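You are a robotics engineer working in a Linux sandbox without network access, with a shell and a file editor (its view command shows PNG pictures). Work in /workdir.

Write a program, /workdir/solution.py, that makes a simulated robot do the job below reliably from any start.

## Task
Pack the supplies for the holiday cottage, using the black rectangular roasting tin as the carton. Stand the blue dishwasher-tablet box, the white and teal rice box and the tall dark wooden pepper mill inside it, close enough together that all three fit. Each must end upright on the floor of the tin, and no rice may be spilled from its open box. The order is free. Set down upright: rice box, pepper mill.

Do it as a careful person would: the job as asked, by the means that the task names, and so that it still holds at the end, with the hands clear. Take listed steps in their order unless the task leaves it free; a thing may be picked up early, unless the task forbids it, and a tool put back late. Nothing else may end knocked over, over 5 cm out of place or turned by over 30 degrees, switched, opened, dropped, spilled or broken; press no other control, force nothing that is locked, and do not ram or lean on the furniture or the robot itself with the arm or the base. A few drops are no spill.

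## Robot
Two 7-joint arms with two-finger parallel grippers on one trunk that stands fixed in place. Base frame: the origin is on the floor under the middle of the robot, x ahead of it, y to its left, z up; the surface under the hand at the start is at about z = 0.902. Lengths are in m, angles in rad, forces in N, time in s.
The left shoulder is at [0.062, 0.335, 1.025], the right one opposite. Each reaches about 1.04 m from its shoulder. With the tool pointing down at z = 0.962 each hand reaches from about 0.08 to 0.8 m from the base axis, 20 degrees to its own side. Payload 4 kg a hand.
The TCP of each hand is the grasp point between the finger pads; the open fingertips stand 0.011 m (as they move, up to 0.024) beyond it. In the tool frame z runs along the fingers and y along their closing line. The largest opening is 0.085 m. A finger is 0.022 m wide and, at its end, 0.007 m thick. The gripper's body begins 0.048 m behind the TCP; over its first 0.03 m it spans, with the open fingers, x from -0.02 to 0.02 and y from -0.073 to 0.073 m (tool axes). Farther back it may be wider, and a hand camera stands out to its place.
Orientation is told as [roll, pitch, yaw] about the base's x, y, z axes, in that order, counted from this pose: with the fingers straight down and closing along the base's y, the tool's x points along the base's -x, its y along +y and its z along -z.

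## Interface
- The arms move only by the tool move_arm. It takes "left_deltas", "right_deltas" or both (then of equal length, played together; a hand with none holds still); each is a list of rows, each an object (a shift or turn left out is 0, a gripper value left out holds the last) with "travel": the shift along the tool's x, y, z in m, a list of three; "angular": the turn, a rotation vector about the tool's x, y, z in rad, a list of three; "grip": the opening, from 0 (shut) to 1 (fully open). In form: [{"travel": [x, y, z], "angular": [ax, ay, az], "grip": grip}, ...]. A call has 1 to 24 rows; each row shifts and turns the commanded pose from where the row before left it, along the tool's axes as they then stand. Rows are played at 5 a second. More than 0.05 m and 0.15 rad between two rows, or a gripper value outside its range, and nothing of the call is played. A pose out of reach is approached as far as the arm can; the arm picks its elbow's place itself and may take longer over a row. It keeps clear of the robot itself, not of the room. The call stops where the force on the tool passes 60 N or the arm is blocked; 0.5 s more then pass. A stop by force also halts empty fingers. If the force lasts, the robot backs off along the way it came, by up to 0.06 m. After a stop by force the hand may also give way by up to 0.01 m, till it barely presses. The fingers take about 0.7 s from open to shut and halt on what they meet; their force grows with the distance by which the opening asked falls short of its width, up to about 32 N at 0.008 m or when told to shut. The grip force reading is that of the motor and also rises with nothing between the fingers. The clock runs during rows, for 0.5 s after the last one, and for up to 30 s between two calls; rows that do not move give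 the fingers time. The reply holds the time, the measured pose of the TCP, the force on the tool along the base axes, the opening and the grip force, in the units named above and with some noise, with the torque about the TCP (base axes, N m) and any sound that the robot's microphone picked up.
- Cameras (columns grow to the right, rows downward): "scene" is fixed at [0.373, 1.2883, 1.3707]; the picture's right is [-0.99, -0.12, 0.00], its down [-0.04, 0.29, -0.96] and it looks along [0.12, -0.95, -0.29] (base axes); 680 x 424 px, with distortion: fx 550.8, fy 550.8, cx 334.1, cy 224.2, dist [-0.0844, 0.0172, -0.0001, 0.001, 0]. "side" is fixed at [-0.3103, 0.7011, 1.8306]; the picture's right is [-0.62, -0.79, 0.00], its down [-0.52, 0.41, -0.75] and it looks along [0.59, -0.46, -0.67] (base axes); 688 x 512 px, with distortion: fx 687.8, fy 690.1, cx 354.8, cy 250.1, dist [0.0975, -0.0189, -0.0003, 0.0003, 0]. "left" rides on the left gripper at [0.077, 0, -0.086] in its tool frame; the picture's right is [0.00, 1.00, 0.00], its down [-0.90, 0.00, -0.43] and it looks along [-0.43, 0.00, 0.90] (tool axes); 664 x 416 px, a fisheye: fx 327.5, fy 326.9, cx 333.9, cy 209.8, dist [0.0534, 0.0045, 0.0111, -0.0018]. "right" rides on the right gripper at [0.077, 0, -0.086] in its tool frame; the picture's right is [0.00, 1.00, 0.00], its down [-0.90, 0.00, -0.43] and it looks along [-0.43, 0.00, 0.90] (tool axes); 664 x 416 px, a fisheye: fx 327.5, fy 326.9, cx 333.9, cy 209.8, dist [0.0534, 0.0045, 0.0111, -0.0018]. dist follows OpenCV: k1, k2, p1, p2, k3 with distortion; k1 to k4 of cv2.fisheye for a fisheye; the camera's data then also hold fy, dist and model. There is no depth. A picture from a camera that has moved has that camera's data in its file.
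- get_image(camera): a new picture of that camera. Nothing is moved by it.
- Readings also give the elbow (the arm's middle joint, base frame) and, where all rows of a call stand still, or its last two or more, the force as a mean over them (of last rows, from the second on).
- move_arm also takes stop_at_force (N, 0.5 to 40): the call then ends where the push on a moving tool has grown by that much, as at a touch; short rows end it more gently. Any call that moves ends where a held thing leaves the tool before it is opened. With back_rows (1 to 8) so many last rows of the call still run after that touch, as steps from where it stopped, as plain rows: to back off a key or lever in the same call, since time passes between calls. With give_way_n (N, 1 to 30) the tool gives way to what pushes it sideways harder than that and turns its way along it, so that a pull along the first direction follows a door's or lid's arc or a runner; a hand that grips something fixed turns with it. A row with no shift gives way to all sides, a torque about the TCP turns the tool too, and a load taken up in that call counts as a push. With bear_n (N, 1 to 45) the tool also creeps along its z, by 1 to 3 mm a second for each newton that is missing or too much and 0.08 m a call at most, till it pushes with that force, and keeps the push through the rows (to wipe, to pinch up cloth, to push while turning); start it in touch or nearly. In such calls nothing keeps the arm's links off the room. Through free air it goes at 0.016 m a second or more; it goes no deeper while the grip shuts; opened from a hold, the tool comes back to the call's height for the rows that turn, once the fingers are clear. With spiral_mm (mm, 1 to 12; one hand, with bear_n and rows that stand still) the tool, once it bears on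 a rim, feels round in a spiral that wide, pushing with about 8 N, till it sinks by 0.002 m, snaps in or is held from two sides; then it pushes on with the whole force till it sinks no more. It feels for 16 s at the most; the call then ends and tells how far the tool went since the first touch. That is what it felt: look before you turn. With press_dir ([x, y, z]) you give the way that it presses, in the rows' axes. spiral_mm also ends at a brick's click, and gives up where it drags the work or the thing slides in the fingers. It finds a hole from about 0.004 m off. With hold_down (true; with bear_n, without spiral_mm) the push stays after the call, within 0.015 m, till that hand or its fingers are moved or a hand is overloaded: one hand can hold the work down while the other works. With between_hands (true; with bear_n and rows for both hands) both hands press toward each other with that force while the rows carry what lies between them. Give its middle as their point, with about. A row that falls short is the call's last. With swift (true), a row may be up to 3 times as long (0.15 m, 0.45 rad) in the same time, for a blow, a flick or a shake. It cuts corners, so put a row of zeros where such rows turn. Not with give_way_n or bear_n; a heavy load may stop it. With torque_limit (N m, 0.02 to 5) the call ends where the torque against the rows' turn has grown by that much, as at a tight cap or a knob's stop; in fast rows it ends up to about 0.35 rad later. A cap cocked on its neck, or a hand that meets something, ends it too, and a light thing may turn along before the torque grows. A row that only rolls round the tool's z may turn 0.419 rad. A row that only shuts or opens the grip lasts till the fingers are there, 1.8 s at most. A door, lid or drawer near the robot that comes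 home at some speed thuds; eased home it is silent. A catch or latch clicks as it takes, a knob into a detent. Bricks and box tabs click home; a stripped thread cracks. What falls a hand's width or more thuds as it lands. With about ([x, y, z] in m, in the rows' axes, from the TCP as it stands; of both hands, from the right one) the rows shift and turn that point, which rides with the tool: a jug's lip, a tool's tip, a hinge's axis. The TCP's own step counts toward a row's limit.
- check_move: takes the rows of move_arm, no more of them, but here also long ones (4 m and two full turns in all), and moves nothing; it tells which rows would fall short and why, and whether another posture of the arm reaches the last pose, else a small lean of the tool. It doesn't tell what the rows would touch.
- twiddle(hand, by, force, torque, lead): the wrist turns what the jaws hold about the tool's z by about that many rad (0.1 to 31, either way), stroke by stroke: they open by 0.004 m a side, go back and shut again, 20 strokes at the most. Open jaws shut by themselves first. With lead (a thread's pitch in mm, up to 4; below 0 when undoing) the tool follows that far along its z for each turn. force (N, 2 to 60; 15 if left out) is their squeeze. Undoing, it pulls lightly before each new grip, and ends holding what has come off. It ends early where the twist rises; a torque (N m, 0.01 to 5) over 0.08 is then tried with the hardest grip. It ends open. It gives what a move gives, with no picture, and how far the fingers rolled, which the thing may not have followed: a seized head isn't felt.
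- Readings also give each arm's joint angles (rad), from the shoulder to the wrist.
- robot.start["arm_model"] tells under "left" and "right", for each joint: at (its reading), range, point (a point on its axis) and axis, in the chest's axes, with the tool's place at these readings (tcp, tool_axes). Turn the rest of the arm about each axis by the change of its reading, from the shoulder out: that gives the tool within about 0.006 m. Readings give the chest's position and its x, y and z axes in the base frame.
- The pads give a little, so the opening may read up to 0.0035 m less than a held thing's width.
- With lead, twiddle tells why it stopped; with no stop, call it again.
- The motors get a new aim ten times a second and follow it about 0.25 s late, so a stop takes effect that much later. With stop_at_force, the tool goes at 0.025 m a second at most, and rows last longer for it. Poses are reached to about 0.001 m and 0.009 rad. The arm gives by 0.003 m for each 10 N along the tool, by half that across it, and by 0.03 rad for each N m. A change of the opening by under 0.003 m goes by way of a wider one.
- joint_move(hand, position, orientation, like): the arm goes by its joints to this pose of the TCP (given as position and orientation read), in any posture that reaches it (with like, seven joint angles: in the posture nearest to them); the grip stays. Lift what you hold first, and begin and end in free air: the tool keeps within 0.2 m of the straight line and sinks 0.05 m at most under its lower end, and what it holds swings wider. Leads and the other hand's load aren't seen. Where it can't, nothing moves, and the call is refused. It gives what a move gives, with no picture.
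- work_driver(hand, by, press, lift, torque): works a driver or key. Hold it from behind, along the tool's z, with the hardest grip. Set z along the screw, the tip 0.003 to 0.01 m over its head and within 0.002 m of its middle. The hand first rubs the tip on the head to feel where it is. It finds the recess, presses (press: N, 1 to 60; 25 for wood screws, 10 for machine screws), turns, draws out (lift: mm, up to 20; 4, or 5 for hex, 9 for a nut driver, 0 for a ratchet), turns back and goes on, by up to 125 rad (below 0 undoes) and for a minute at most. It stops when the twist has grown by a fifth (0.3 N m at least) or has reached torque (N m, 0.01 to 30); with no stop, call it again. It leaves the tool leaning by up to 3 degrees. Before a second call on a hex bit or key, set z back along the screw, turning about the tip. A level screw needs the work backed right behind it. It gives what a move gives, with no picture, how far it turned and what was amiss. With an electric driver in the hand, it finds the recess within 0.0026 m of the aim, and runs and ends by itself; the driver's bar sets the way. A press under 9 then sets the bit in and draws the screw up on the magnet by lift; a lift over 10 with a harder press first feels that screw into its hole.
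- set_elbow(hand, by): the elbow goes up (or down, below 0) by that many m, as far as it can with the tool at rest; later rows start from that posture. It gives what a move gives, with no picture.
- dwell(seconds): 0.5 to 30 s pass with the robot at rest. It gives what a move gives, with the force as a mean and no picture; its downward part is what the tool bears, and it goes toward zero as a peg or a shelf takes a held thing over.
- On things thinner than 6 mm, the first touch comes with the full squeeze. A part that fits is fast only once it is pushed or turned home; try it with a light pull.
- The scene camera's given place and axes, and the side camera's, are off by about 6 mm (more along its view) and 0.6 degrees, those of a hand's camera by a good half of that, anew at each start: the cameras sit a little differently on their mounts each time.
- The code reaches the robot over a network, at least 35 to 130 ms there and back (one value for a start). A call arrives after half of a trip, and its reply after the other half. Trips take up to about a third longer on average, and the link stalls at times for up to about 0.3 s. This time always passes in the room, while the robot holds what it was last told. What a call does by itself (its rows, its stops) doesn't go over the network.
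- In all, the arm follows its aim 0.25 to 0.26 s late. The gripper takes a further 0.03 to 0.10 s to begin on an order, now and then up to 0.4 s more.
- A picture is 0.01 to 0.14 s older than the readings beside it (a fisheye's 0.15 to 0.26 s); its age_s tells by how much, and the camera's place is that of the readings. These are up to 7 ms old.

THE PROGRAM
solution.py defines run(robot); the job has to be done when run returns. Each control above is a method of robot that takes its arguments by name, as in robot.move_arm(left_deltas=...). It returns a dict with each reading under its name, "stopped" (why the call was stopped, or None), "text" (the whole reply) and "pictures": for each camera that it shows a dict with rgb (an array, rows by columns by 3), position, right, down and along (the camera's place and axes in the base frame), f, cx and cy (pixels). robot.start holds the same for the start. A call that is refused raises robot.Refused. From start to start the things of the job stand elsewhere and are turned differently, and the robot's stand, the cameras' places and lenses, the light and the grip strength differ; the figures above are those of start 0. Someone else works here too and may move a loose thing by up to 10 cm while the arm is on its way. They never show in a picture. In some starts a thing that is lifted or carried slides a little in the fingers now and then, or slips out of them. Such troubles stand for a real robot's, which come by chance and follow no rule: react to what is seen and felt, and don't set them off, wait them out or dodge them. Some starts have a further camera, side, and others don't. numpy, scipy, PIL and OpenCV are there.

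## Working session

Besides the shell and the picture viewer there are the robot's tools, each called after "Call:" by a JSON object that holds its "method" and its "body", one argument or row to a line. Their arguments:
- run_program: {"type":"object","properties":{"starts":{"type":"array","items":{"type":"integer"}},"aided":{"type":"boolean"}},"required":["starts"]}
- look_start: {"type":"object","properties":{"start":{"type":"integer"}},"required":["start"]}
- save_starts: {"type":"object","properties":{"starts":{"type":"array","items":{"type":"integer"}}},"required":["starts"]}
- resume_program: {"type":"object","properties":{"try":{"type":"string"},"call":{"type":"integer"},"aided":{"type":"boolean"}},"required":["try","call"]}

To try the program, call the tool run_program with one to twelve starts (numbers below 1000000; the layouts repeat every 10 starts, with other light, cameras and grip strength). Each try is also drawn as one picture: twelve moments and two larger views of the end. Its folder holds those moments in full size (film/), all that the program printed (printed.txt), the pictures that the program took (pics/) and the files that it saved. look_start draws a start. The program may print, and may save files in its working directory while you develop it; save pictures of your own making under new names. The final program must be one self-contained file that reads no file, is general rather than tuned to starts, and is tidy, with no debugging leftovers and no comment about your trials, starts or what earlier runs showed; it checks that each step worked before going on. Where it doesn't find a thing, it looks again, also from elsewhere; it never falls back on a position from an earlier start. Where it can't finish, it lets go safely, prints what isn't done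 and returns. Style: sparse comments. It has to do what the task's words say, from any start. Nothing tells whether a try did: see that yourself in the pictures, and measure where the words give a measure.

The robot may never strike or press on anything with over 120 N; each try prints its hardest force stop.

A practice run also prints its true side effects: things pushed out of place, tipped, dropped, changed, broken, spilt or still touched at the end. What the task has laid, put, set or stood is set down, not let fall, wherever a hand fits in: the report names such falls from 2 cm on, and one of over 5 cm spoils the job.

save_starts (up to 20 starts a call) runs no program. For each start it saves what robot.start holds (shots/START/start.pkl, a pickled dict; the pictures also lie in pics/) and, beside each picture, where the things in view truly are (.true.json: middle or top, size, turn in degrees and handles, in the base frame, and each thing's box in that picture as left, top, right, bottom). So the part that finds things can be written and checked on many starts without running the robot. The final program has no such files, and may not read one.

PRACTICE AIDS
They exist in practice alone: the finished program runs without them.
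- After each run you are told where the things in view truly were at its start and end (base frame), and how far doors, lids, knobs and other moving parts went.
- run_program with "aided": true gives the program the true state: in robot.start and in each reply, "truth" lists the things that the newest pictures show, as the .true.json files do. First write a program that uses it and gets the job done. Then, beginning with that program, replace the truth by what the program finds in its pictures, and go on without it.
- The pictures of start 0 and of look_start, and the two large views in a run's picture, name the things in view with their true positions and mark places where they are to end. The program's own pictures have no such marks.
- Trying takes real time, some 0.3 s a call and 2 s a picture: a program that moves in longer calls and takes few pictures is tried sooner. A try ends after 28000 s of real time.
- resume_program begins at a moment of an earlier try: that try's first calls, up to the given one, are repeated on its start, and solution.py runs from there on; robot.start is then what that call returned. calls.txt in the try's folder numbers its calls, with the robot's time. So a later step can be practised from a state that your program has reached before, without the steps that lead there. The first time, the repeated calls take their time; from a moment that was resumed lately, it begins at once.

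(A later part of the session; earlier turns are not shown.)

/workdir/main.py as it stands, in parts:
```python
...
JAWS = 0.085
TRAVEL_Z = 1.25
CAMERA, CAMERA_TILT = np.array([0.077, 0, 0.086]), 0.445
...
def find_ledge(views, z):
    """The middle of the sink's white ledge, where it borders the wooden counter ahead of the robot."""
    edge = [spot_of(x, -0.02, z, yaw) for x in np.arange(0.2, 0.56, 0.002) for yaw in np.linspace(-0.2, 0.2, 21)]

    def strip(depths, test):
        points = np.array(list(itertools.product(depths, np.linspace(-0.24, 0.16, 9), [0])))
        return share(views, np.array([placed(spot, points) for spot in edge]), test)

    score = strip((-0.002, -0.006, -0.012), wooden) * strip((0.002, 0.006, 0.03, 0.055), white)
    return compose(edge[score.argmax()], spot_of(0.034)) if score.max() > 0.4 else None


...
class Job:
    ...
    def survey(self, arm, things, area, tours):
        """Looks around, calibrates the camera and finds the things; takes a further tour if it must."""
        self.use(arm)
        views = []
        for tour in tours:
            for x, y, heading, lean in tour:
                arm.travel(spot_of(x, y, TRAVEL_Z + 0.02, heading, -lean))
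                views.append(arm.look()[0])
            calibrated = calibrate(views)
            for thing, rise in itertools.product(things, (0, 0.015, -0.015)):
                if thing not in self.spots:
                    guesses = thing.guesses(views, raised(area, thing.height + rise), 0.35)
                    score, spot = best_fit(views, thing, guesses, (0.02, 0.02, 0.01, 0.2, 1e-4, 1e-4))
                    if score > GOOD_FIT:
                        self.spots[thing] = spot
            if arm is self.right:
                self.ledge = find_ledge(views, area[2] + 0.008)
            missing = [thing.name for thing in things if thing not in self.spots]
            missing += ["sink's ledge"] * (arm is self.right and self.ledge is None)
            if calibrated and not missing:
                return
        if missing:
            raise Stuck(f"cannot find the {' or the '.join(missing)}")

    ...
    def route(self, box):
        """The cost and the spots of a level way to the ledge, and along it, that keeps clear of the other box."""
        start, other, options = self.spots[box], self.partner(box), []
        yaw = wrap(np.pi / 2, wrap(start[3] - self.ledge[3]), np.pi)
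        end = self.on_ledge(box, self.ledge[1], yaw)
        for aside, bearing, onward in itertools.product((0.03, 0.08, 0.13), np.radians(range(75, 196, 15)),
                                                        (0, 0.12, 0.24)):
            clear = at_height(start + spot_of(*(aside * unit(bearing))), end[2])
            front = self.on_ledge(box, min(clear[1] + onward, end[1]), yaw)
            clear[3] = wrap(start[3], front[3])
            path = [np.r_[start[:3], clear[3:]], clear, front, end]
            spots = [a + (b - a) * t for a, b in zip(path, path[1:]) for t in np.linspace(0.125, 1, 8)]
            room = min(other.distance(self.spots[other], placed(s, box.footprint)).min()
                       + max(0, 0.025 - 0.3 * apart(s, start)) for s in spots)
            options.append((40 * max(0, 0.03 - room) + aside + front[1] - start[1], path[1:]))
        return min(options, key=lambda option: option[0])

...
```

```bash
cd /workdir; cat devtail.py; cat t14.py; cat sheet.py
```

```text
import contextlib, pickle, functools, time, traceback
_NAMES={'dishwasher tablet box':TABLETS,'fragrant rice box':RICE,'pepper mill':MILL,'roasting tin':TIN}
_T={}; _LOG=[]; _depth=[0]; _t=[0]
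def _f(x):
    if isinstance(x,np.ndarray): return '['+' '.join(f'{v:.3f}' for v in x.ravel()[:6])+']'
    if isinstance(x,(float,np.floating)): return f'{x:.3f}'
    if isinstance(x,(list,tuple)): return '('+', '.join(map(_f,x))+')'
    if isinstance(x,Solid): return x.name
    if isinstance(x,View): return 'view'
    if isinstance(x,Arm): return x.side
    return str(x)
def _err(thing,s):
    if thing not in _T or s is None: return ''
    t=_T[thing]; a=np.radians(t['yaw']) if thing is not MILL else 0; d=s[:2]-t['centre'][:2]
    return f" ERR u{d@unit(a)*1e3:.1f} v{d@unit(a+np.pi/2)*1e3:.1f} z{(s[2]-thing.height-t['centre'][2]+t['size'][2]/2)*1e3:.1f} a{np.degrees(wrap(s[3]-a,0,np.pi)) if thing is not MILL else 0:.1f} tilt{t['tilt']}"
def _p(*a): print(f'{_t[0]:6.1f}'+'  '*_depth[0],*a)
class _Robot:
    def __init__(s,r): s.r=r; s.start=r.start; s.Refused=r.Refused; s.note(r.start)
    def note(s,r):
        _t[0]=r.get('t',0)
        for t in r.get('truth',[]):
            k=_NAMES.get(t['name'])
            if k and 'centre' in t:
                if k in _T and np.linalg.norm(np.subtract(t['centre'],_T[k]['centre']))>0.004: _p('TRUTH',k.name,t['centre'],t['yaw'],t['tilt'])
                _T[k]=t
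        if r.get('stopped') or 'ound' in r.get('text','') or 'heard' in r.get('text',''): _p('STOP',(r.get('stopped') or '')[:140],[l[:140] for l in r['text'].split('\n') if 'ound' in l or 'heard' in l][:2])
        s.last=r
        return r
    def __getattr__(s,n): return lambda **k: s.note(getattr(s.r,n)(**k))
def _trace(owner,name,post=None):
    f=getattr(owner,name) if owner else globals()[name]
    @functools.wraps(f)
    def g(*a,**k):
        args=a[1:] if owner else a
        if post is None: _p(name,_f(args),k or '')
        _depth[0]+=1
        try: r=f(*a,**k)
        finally: _depth[0]-=1
        if post: _p(name,post(a,k,r))
        elif r is not None: _p('->',name,_f(r))
        return r
    setattr(owner,name,g) if owner else globals().__setitem__(name,g)
def _look(a,k,r):
    arm=a[0]; _LOG.append(dict(side=arm.side,pic=dict(arm.robot.last['pictures'][arm.side]),spot=arm.spot.copy(),opening=arm.opening,mount=arm.mount,truth={t.name:v for t,v in _T.items()},spots={t.name:v.copy() for t,v in _JOB.spots.items()},held=_JOB.held and _JOB.held.name,t=_t[0]))
    return f'#{len(_LOG)-1}'
_trace(Arm,'look',_look)
_trace(Arm,'go',lambda a,k,r:f"{a[0].side} {_f(a[-1])} {k.get('touch') or ''} off {_f((a[0].spot-a[0].unwound(a[-1]))*1000).replace('.000','')[:60] if abs(a[0].spot-a[0].unwound(a[-1]))[:3].max()>0.002 or abs(a[0].spot-a[0].unwound(a[-1]))[3:].max()>0.02 else ''} m{a[0].margin(a[-1]):.1f} F{a[0].robot.last[a[0].side+'_ft_force']} o{a[0].opening} g{a[0].squeeze}")
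_trace(Arm,'grip',lambda a,k,r:f"{a[1]:.4f} -> o{a[0].opening} g{a[0].squeeze} F{a[0].robot.last[a[0].side+'_ft_force']}")
_trace(None,'fit',lambda a,k,r:f"{a[1].name} {r[0]:.2f} {_f(r[1])}{_err(a[1],r[1])}")
_trace(None,'calibrate',lambda a,k,r:f"{r} {_f(a[0][0].mount*1000)}")
_trace(None,'find_ledge',lambda a,k,r:_f(r))
for _n in ('pack','pick','to_tin','to_ledge','locate','lower','release','let_go','enter','update','packed'): _trace(Job,_n)
_trace(Job,'box_grasp',lambda a,k,r:f"{a[2].name} {_f(r)}")
_trace(Job,'route',lambda a,k,r:f"{a[1].name} {_f(r)}")
_trace(Job,'carry',lambda a,k,r:f"{'GONE' if r is None else ''} slide {_f((a[0].grasp-a[0].first_grasp)*1000)}")
_init=Job.__init__
def _init2(s,r):
    global _JOB; _JOB=s; _init(s,r)
Job.__init__=_init2
_run=run
def run(robot):
    with open('dev.txt','w') as f, contextlib.redirect_stdout(f):
        try: _run(_Robot(robot))
        except Exception: traceback.print_exc(file=f)
        finally: pickle.dump(_LOG,open('log.pkl','wb'))
    L=open('dev.txt').read().split('\n'); print(*[l for l in L if l.startswith('Stopped')],L[-2][:200],'looks',len(_LOG),'t',_t[0],'picks',sum(' pick (' in l for l in L))
import main as M, numpy as np, pickle, time
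from main import *
np.set_printoptions(precision=3,suppress=True,linewidth=200)
class R: start=pickle.load(open('shots/0/start.pkl','rb'))
def oldviews(run,idx):
    L=pickle.load(open(f'runs/{run}/log.pkl','rb')); Mo=pickle.load(open(f'runs/{run}/mount.pkl','rb')); out=[]
    for i in idx:
        l=L[i]; h=l['q']*[1,1,1,1,-1,1]
        out.append(View(l['pic'],Mo[l['side']],h).without([placed(h,PALM)]+[placed(h,p) for p in finger_parts(l['opening'])]))
    return out,L
if __name__=='__main__':
  for run in ['004_start0']+[f'005_start{i}' for i in range(1,10)]:
    V,L=oldviews(run,range(5)); t0=time.time(); led=find_ledge(V,0.911); t1=time.time()
    j=Job(R); j.ledge=led
    for k,T in dict(rice=RICE,tablet=TABLETS,tin=TIN,mill=MILL).items():
        t=L[8]['truth'][k]; j.spots[T]=spot_of(*t['centre'][:2],0.904+T.height,np.radians(t['yaw']))
    print(run,'ledge',led[[0,3]],'dx',round(j.spots[MILL][0]-0.772,3),round(t1-t0,1))
    for b in (RICE,TABLETS):
        t0=time.time(); g=j.box_grasp(j.right,b); t1=time.time(); r=j.route(b)
        print('   ',b.name,g[1][[0,1,3]],'cost %.2f'%g[0],g[2][[0,2,4]],round(g[3],3),'route %.2f'%r[0],r[1][0][:2],r[1][1][[1,3]],round(t1-t0,1),round(time.time()-t1,1))
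import sys, cv2, numpy as np
def sheet(files, out, cols=3, w=664, h=416, labels=None):
    ims=[]
    for i,f in enumerate(files):
        im=cv2.imread(f) if isinstance(f,str) else f
        im=cv2.resize(im,(w,h))
        lab=labels[i] if labels else (f.split('/')[-1] if isinstance(f,str) else str(i))
        cv2.putText(im,lab,(5,18),0,0.55,(0,0,255),2)
        ims.append(im)
    while len(ims)%cols: ims.append(np.zeros_like(ims[0]))
    cv2.imwrite(out,np.vstack([np.hstack(ims[i:i+cols]) for i in range(0,len(ims),cols)]))
if __name__=='__main__': sheet(sys.argv[3:], sys.argv[1], int(sys.argv[2]))
```

```bash
cd /workdir; sed -i 's/spot_of(0.034))/spot_of(0.041))/; s/^TRAVEL_Z = 1.25/TRAVEL_Z = 1.27/; s/arm.travel(spot_of(x, y, TRAVEL_Z + 0.02, heading, -lean))/arm.travel(spot_of(x, y, TRAVEL_Z, heading, -lean))/; s/np.radians(range(75, 196, 15))/np.radians(range(90, 196, 15))/' main.py; cat main.py devtail.py > solution.py; python -c "import solution"
```

```text
(no output)
```

Call:
{"method": "run_program", "body": {
  "starts": [0],
  "aided": true
}}

```text
start 0: the program ran to its end; ended at 349 s after 163 calls; force stops 0; side effects: none; picture: runs/006_start0/film.png
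truly, at the start (base frame, m): dishwasher tablet box middle [0.613, -0.297, 0.992], turned 101.0 degrees; roasting tin top [0.43, 0.39, 0.908], turned 0.0 degrees; fragrant rice box middle [0.478, -0.226, 0.989], turned 12.0 degrees; pepper mill middle [0.772, 0.431, 0.981], turned -90.0 degrees; roasting tin middle [0.43, 0.39, 0.936], turned 0.0 degrees; soap dispenser pump middle [0.59, 0.58, 1.062], slid to -0.0 (shut 0.0, open 0.013); teaspoon middle [0.45, 0.535, 0.911], turned 5.0 degrees; washing-up liquid cap middle [0.685, 0.515, 1.12], turned -55.0 degrees; mug middle [0.42, 0.62, 0.951], turned 110.0 degrees; soap dispenser middle [0.59, 0.57, 0.972], turned -90.0 degrees; table spoon middle [0.701, 0.343, 0.99], turned 129.0 degrees; small whisk middle [0.701, 0.332, 1.004], turned -69.0 degrees; washing-up liquid middle [0.685, 0.515, 1.015], turned -55.0 degrees; fork middle [0.716, 0.368, 0.984], turned -38.0 degrees; bowl scraper middle [0.726, 0.318, 0.997], turned -64.0 degrees; coffee spoon middle [0.732, 0.352, 0.961], turned 115.0 degrees
truly, at the end (base frame, m): dishwasher tablet box middle [0.462, 0.361, 0.995], turned -180.0 degrees; roasting tin top [0.43, 0.39, 0.908], turned 0.0 degrees; fragrant rice box middle [0.34, 0.392, 0.993], turned 91.0 degrees; pepper mill middle [0.488, 0.433, 0.985], turned -173.0 degrees; pepper mill head middle [0.488, 0.433, 1.091], turned to 0.0 degrees (shut 0.0, open 360.0); small whisk middle [0.701, 0.332, 1.004], turned -69.0 degrees; washing-up liquid cap middle [0.685, 0.515, 1.12], turned -55.0 degrees; tap spout middle [0.714, -0.16, 1.16], turned to -0.0 degrees (shut 0.0, open 40.0); dishwasher tablet middle [0.446, 0.36, 0.932], turned -180.0 degrees; dishwasher tablet middle [0.478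, 0.36, 0.932], turned -180.0 degrees; dishwasher tablet middle [0.415, 0.361, 0.932], turned -180.0 degrees; table spoon middle [0.701, 0.343, 0.99], turned 129.0 degrees; dishwasher tablet middle [0.51, 0.36, 0.932], turned 180.0 degrees; roasting tin middle [0.43, 0.39, 0.936], turned 0.0 degrees; soap dispenser pump middle [0.59, 0.58, 1.062], slid to -0.0 (shut 0.0, open 0.013); bowl scraper middle [0.726, 0.318, 0.997], turned -64.0 degrees
truly, parts that move: soap dispenser pump slides from 0 (shut) to 13 (open) mm: -0 at the start, -0 to -0 on the way, -0 at the end; pepper mill head turns from 0 (shut) to 360 (open) degrees: -0 at the start, -0 to -0 on the way, 0 at the end; tap spout turns from 0 (shut) to 40 (open) degrees: -0 at the start, -0 to -0 on the way, -0 at the end; cup shelf turns from 85 (shut) to 0 (open) degrees: -0 at the start, -0 to -0 on the way, -0 at the end; spray bottle trigger turns from 0 (shut) to 20 (open) degrees: -0 at the start, -0 to -0 on the way, -0 at the end; dish rack wing turns from 72 (shut) to 0 (open) degrees: -0 at the start, -0 to -0 on the way, -0 at the end; tap lever turns from 0 (shut) to 30 (open) degrees: 0 at the start, 0 to 0 on the way, 0 at the end; tap heat collar turns from 0 (shut) to 70 (open) degrees: 0 at the start, 0 to 0 on the way, 0 at the end
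All three stand in the tin. looks 55 t 349.3 picks 5
```

View /workdir/runs/006_start0/film.png

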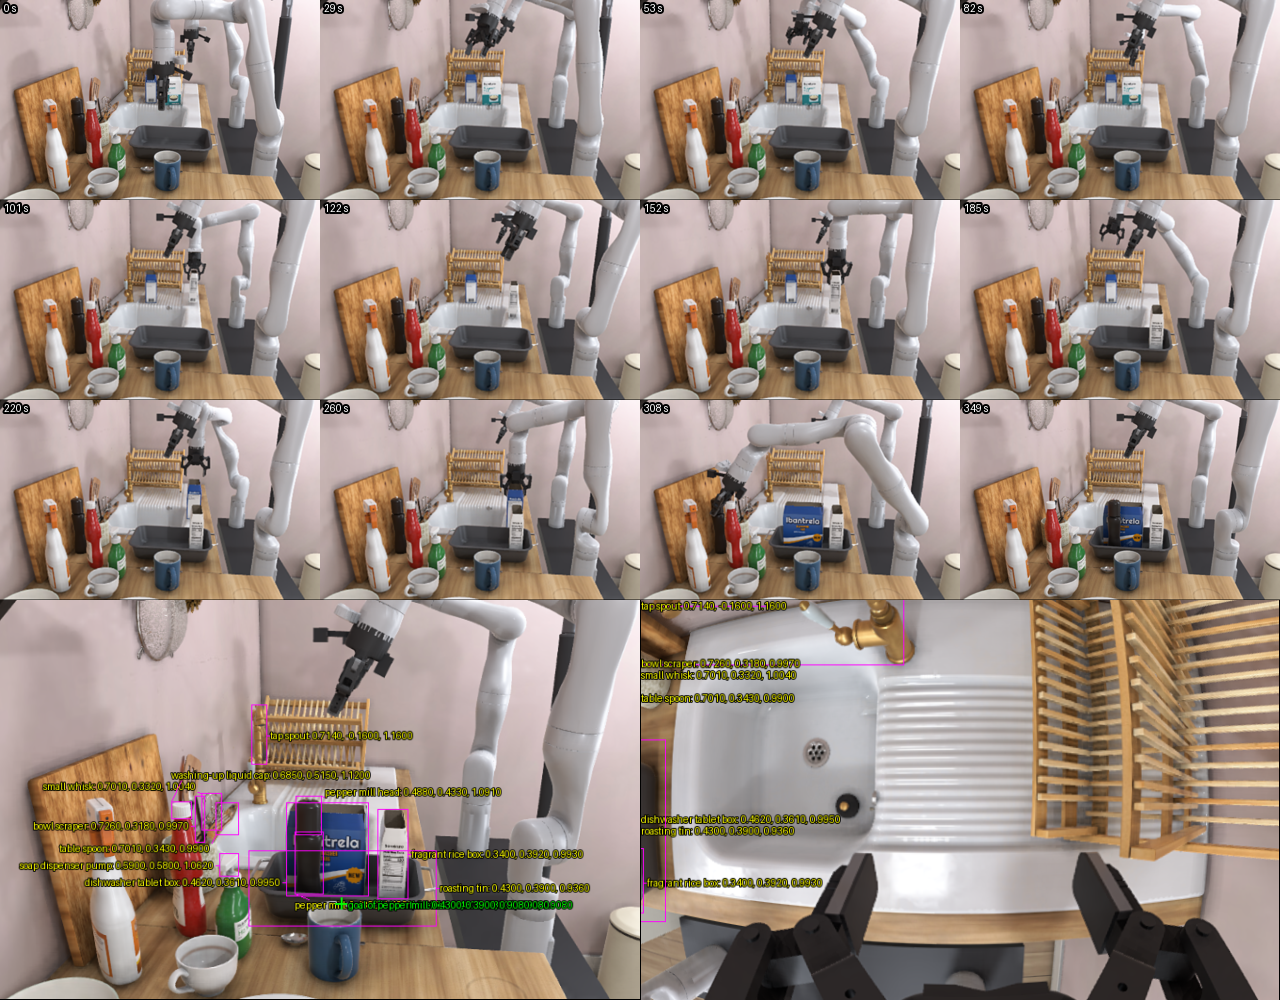

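```bash
cd /workdir; wc runs/006_start0/dev.txt; cut -c1-170 runs/006_start0/dev.txt | head -150
```

```text
  506  5798 37276 runs/006_start0/dev.txt
   2.0 go left [0.458 0.428 1.200 3.142 0.001 0.000]  off  m-0.1 F[0.4, 0.0, -0.1] o0.0851 g0.1
  12.1 go right [0.371 -0.059 1.200 3.142 0.000 0.000]  off  m2.2 F[-0.5, -0.4, 0.4] o0.0849 g0.1
  21.4 go left [0.450 0.360 1.270 0.000 -0.440 0.000]  off  m5.6 F[-0.4, -0.3, -0.1] o0.0851 g0.1
   0.0 look #0
  24.5 go left [0.500 0.500 1.270 -1.000 -0.444 0.020]  off  m0.4 F[0.2, -0.5, -0.1] o0.0851 g0.0
   0.0 look #1
  29.0 go left [0.500 0.320 1.270 0.800 -0.500 0.000]  off  m3.8 F[0.6, -0.7, -0.7] o0.0851 g0.1
   0.0 look #2
  32.2 go left [0.600 0.440 1.270 0.000 -0.900 0.000]  off  m9.7 F[0.2, -0.2, 0.1] o0.0851 g0.0
   0.0 look #3
  34.8 go left [0.560 0.330 1.270 0.300 -0.800 0.000]  off  m9.3 F[-0.1, -0.5, 0.6] o0.0851 g0.0
   0.0 look #4
   0.0 calibrate True [-0.451 2.849 -3.028 -1.994 0.704 3.515]
   0.0 fit roasting tin 0.96 [0.430 0.391 0.970 0.001 -0.000 0.000] ERR u-0.1 v0.8 z-0.7 a0.1 tilt0
   0.0 fit roasting tin 0.44 [0.395 0.391 0.971 -0.001 -0.000 0.000] ERR u-34.7 v0.9 z0.3 a-0.0 tilt0
   0.0 fit roasting tin 0.35 [0.359 0.391 0.970 0.000 -0.000 0.000] ERR u-70.9 v0.9 z-0.1 a0.0 tilt0
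   0.0 fit pepper mill 1.00 [0.771 0.432 1.123 0.000 0.000 0.000] ERR u-0.9 v0.6 z0.9 a0.0 tilt0
   0.0 fit pepper mill 0.55 [0.345 0.410 1.110 0.000 0.000 0.000] ERR u-426.7 v-21.3 z-12.5 a0.0 tilt0
   0.0 fit pepper mill 0.15 [0.496 0.351 1.126 0.000 0.000 0.000] ERR u-275.6 v-80.3 z3.7 a0.0 tilt0
  45.1 go left [0.450 0.330 1.270 0.000 -0.450 0.000]  off [2.200 -2.100 0.500 5.593 2 -7] m5.8 F[0.2, -0.4, -0.3] o0.0851 g0.0
  47.1 go right [0.450 -0.220 1.270 0.000 -0.440 0.000]  off [-2.700 2.100 0.700 -0.407 -1 -5] m5.3 F[-0.8, 0.5, 0.7] o0.0849 g0.1
   0.0 look #5
  49.7 go right [0.570 -0.330 1.270 0.000 -0.440 0.000]  off [2.400 -1.500 -0.400 8.593 2 -3] m4.4 F[0.1, 0.7, 0.6] o0.0849 g0.0
   0.0 look #6
  52.9 go right [0.560 -0.200 1.270 -1.000 -0.506 0.019]  off  m0.6 F[0.5, -0.3, -0.2] o0.0849 g0.0
   0.0 look #7
  57.5 go right [0.450 -0.330 1.270 0.900 -0.500 0.000]  off  m3.4 F[0.1, -0.7, -0.7] o0.0849 g0.1
   0.0 look #8
  60.7 go right [0.380 -0.300 1.270 0.000 -0.900 0.000]  off  m9.8 F[0.0, -0.9, 0.0] o0.0849 g0.1
   0.0 look #9
  63.4 go right [0.360 -0.080 1.270 0.300 -0.500 0.000]  off  m5.6 F[1.0, -0.3, 0.5] o0.0849 g0.2
   0.0 look #10
   0.0 calibrate True [-6.011 -0.106 -6.847 -4.957 -0.266 0.201]
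   0.0 fit rice box 0.97 [0.477 -0.224 1.073 0.205 0.000 -0.000] ERR u-0.7 v1.7 z-2.8 a-0.3 tilt1
   0.0 fit rice box 0.60 [0.600 -0.278 1.081 -1.383 0.000 0.000] ERR u108.0 v-76.5 z4.7 a88.8 tilt1
   0.0 fit rice box 0.58 [0.606 -0.312 1.080 -1.365 -0.000 0.000] ERR u107.7 v-110.9 z4.4 a89.8 tilt1
   0.0 fit tablet box 0.92 [0.613 -0.293 1.080 -1.374 0.000 -0.000] ERR u3.5 v-0.8 z-1.7 a0.3 tilt1
   0.0 fit tablet box 0.30 [0.267 -0.271 1.086 -0.005 -0.000 -0.000] ERR u91.4 v334.4 z4.2 a78.7 tilt1
   0.0 fit tablet box 0.43 [0.267 -0.220 1.081 -0.200 -0.000 0.000] ERR u141.9 v325.0 z-0.4 a67.6 tilt1
   0.0 find_ledge [0.345 -0.020 0.911 0.000 0.000 0.000]
   0.0 box_grasp rice box (0.000, [0.477 -0.224 1.073 0.205 0.000 -0.000], [0.000 0.000 -0.032 0.000 -0.200 0.000], 0.062)
   0.0 route rice box (0.022, ([0.448 -0.232 1.083 0.205 0.000 -0.000], [0.345 -0.232 1.083 1.571 0.000 0.000], [0.345 -0.020 1.083 1.571 0.000 0.000]))
   0.0 box_grasp tablet box (0.088, [0.613 -0.293 1.080 -1.374 0.000 -0.000], [0.000 0.000 -0.032 0.000 -0.200 0.000], 0.085)
   0.0 route tablet box (1.593, ([0.488 -0.327 1.088 -1.374 0.000 -0.000], [0.345 -0.327 1.088 -1.571 0.000 0.000], [0.345 -0.020 1.088 -1.571 0.000 0.000]))
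   0.0 pack (rice box) 
   0.0   locate (rice box, tablet box) 
  74.8     go right [0.437 -0.235 1.270 0.259 -0.445 0.000]  off  m5.7 F[-0.4, 0.9, 0.1] o0.0849 g0.1
   0.0     look #11
   0.0     update (rice box, (view), 0.140) 
   0.0       fit rice box 1.00 [0.477 -0.224 1.072 0.209 0.000 -0.000] ERR u-0.9 v2.2 z-3.9 a-0.0 tilt1
   0.0     -> update True
   0.0     update (tablet box, (view), 0.140) 
   0.0       fit tablet box 0.92 [0.614 -0.293 1.078 -1.373 0.000 -0.000] ERR u3.4 v-1.7 z-3.5 a0.3 tilt1
   0.0     -> update True
   0.0   to_ledge (rice box) 
   0.0     box_grasp rice box (0.000, [0.477 -0.224 1.072 0.209 0.000 0.000], [0.000 0.000 -0.032 0.000 -0.200 0.000], 0.062)
   0.0     pick (rice box, [0.477 -0.224 1.072 0.209 0.000 0.000], [0.000 0.000 -0.032 0.000 -0.200 0.000], 0.062) 
  77.0       go right [0.477 -0.224 1.270 0.209 -0.200 0.000]  off  m2.2 F[0.1, -0.4, 0.6] o0.0849 g0.1
  85.6       go right [0.477 -0.224 1.107 0.209 -0.200 0.000] 5 off  m7.7 F[0.1, 0.5, -0.2] o0.0619 g0.0
   0.0       look #12
   0.0       update (rice box, (view)) 
   0.0         fit rice box 1.00 [0.476 -0.225 1.074 0.209 -0.000 -0.000] ERR u-1.6 v1.6 z-2.1 a-0.0 tilt1
   0.0       -> update True
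  87.5       go right [0.476 -0.225 1.098 0.209 -0.200 0.000]  off  m8.0 F[-0.2, 0.0, -0.1] o0.0619 g0.0
  91.9       go right [0.476 -0.225 1.042 0.209 -0.200 0.000] 3 off  m9.8 F[-0.3, -0.2, 0.5] o0.0619 g0.1
  93.8       grip 0.0425 -> o0.0483 g18.0 F[-0.4, -1.3, 0.1]
   0.0       look #13
   0.0       fit rice box 1.00 [0.476 -0.224 1.074 0.209 0.015 -0.000] ERR u-1.8 v2.1 z-2.3 a-0.0 tilt1
   0.0     -> pick True
   0.0     route rice box (0.022, ([0.447 -0.233 1.083 0.209 0.000 0.000], [0.345 -0.233 1.083 1.571 0.000 0.000], [0.345 -0.020 1.083 1.571 0.000 0.000]))
  96.0         TRUTH rice box [0.477, -0.225, 1.017] 12.0 1
  96.0       go right [0.475 -0.225 1.070 0.209 -0.204 0.000]  off  m8.9 F[-0.5, 0.5, -1.1] o0.0483 g18.9
   0.0       look #14
   0.0       fit rice box 1.00 [0.475 -0.223 1.102 0.209 0.016 -0.000] ERR u-1.4 v1.9 z-1.6 a-0.0 tilt1
   0.0       fit rice box 1.00 [0.475 -0.223 1.102 0.209 0.011 -0.000] ERR u-1.4 v1.9 z-2.0 a-0.0 tilt1
   0.0       fit rice box 0.94 [0.475 -0.223 1.102 0.208 0.008 -0.000] ERR u-1.4 v1.9 z-2.3 a-0.1 tilt1
   0.0       fit rice box 0.94 [0.475 -0.223 1.101 0.207 0.003 -0.000] ERR u-1.4 v1.9 z-2.6 a-0.1 tilt1
   0.0     carry  slide [-0.790 0.000 -0.289 0.000 0.000 0.000]
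 101.0         TRUTH rice box [0.347, -0.232, 1.018] 90.0 1
 101.0       go right [0.345 -0.234 1.069 1.571 -0.204 0.000]  off  m7.2 F[-0.2, -0.6, -2.2] o0.0483 g18.6
   0.0       look #15
   0.0       fit rice box 1.00 [0.346 -0.233 1.103 1.578 0.016 0.003] ERR u-0.5 v1.5 z-2.3 a0.4 tilt1
   0.0       fit rice box 1.00 [0.346 -0.233 1.102 1.577 0.014 0.003] ERR u-0.5 v1.5 z-2.5 a0.4 tilt1
   0.0       fit rice box 1.00 [0.346 -0.233 1.102 1.578 0.010 0.003] ERR u-0.5 v1.4 z-2.8 a0.4 tilt1
   0.0       fit rice box 1.00 [0.346 -0.233 1.102 1.577 0.007 0.003] ERR u-0.5 v1.4 z-2.9 a0.4 tilt1
   0.0     carry  slide [-1.050 0.000 0.268 0.000 0.000 0.000]
 104.8         TRUTH rice box [0.347, -0.02, 1.017] 90.0 1
 104.8       go right [0.345 -0.022 1.070 1.571 -0.204 0.000]  off  m8.1 F[0.8, 0.6, -0.9] o0.0483 g18.2
   0.0       look #16
   0.0       fit rice box 1.00 [0.345 -0.021 1.102 1.569 0.013 -0.001] ERR u-0.9 v2.4 z-2.2 a-0.1 tilt1
   0.0       fit rice box 1.00 [0.345 -0.021 1.102 1.570 0.011 -0.001] ERR u-0.9 v2.4 z-2.3 a-0.1 tilt1
   0.0       fit rice box 1.00 [0.345 -0.021 1.101 1.569 0.007 -0.001] ERR u-0.9 v2.4 z-2.7 a-0.1 tilt1
   0.0       fit rice box 1.00 [0.345 -0.021 1.101 1.569 0.003 -0.001] ERR u-0.9 v2.4 z-2.9 a-0.1 tilt1
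   0.0     carry  slide [-1.003 0.000 0.332 0.000 0.000 0.000]
   0.0     lower ([0.345 -0.020 1.083 1.571 0.000 0.000]) 
 108.0         TRUTH rice box [0.346, -0.019, 0.997] 90.0 1
 108.0         STOP stopped in row 11 (right hand): the force on the tool changed by as much as was asked; the commanded pose now lies on the row's line, as far []
 108.0       go right [0.345 -0.022 1.025 1.571 -0.204 0.000] 3 off [-0 0.061 24.604 -3.204 -3 -1] m9.5 F[0.0, 0.4, 0.0] o0.0483 g18.1
 108.0     -> lower -0.000
 108.0     release () 
 109.3       grip 0.0580 -> o0.0579 g0.0 F[0.9, 0.0, -0.1]
 112.2       go right [0.346 -0.023 1.125 1.568 -0.207 -0.001]  off  m6.5 F[-0.1, 0.5, -0.2] o0.0579 g0.1
 112.2   locate (rice box) 
 114.4     go right [0.345 -0.022 1.270 1.568 -0.207 -0.001]  off  m1.6 F[-0.9, 0.0, -0.8] o0.0579 g0.0
 117.0     go right [0.317 -0.051 1.270 0.840 -0.445 0.000]  off  m5.7 F[0.4, -0.2, 1.3] o0.0851 g0.0
   0.0     look #17
   0.0     update (rice box, (view), 0.140) 
   0.0       fit rice box 1.00 [0.346 -0.019 1.081 1.567 0.000 0.000] ERR u-0.1 v0.7 z-3.1 a-0.2 tilt0
   0.0     -> update True
 120.1   go right [0.450 -0.330 1.270 0.000 -0.450 0.000]  off [-2.100 -2.600 -0.100 0.407 -4 3] m5.8 F[0.5, 0.4, 0.2] o0.0851 g0.0
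 120.1   locate (roasting tin) 
 122.1     go left [0.386 0.384 1.270 0.151 -0.445 0.000]  off  m5.4 F[0.7, -0.3, 1.3] o0.0851 g0.2
   0.0     look #18
   0.0     update (roasting tin, (view), 0.140) 
   0.0       fit roasting tin 1.00 [0.430 0.391 0.970 0.001 -0.000 0.000] ERR u-0.5 v1.4 z-0.4 a0.0 tilt0
   0.0     -> update True
   0.0   packed (rice box) 
   0.0   -> packed False
   0.0   locate (rice box) 
 125.7     go left [0.320 0.013 1.270 -0.895 -0.445 0.000]  off  m5.8 F[0.0, 0.2, -0.8] o0.0851 g0.0
   0.0     look #19
   0.0     update (rice box, (view), 0.140) 
   0.0       fit rice box 1.00 [0.347 -0.020 1.082 1.567 0.000 0.000] ERR u-0.8 v0.3 z-1.8 a-0.2 tilt0
   0.0     -> update True
   0.0   to_tin (rice box) 
   0.0     box_grasp rice box (0.022, [0.347 -0.020 1.082 4.709 0.000 0.000], [0.000 0.000 -0.032 0.000 -0.200 0.000], 0.062)
   0.0     pick (rice box, [0.347 -0.020 1.082 4.709 0.000 0.000], [0.000 0.000 -0.032 0.000 -0.200 0.000], 0.062) 
 128.4       go left [0.347 -0.020 1.270 -1.574 -0.200 0.000]  off  m1.2 F[-0.3, 0.1, 0.6] o0.0851 g0.1
 136.6       go left [0.347 -0.020 1.117 -1.574 -0.200 0.000] 5 off [2.434 0.740 -0.558 -1.499 -2 0] m6.6 F[-0.1, 0.1, 0.2] o0.0624 g0.1
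   0.0       look #20
   0.0       update (rice box, (view)) 
   0.0         fit rice box 1.00 [0.346 -0.020 1.085 4.706 -0.000 -0.000] ERR u-0.5 v0.8 z1.0 a-0.4 tilt0
   0.0       -> update True
 138.4       go left [0.346 -0.020 1.109 -1.577 -0.200 0.000]  off  m6.8 F[0.4, -0.3, -0.8] o0.0624 g0.1
 142.6       go left [0.346 -0.020 1.053 -1.577 -0.200 0.000] 3 off  m8.5 F[0.3, 1.2, 0.5] o0.0624 g0.2
 144.0       grip 0.0425 -> o0.0475 g15.7 F[0.0, 0.4, 3.2]
   0.0       look #21
   0.0       fit rice box 1.00 [0.346 -0.020 1.085 -1.580 0.007 0.000] ERR u-0.6 v0.9 z0.7 a-0.5 tilt0
   0.0     -> pick True
 145.9         TRUTH rice box [0.347, -0.02, 1.016] 90.0 0
 145.9       go left [0.346 -0.019 1.074 -1.577 -0.197 0.000]  off  m7.9 F[0.4, 0.3, -1.5] o0.0475 g15.3
   0.0       look #22
   0.0       fit rice box 1.00 [0.346 -0.020 1.104 -1.580 0.007 0.000] ERR u0.1 v1.3 z0.6 a-0.5 tilt0
   0.0       fit rice box 1.00 [0.346 -0.020 1.103 -1.580 0.002 0.000] ERR u0.0 v1.3 z0.3 a-0.6 tilt0
   0.0       fit rice box 1.00 [0.346 -0.020 1.103 -1.581 -0.001 0.000] ERR u0.1 v1.3 z0.1 a-0.6 tilt0
   0.0       fit rice box 1.00 [0.346 -0.020 1.103 -1.581 -0.006 0.000] ERR u0.1 v1.3 z-0.2 a-0.6 tilt0
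   0.0     carry  slide [-0.242 0.000 -0.140 0.000 0.000 0.000]
 149.6         TRUTH rice box [0.344, 0.149, 1.015] 90.0 0
 149.6       go left [0.345 0.151 1.071 -1.571 -0.197 -0.000]  off  m7.7 F[1.1, 0.2, -1.0] o0.0475 g15.5
   0.0       look #23
```

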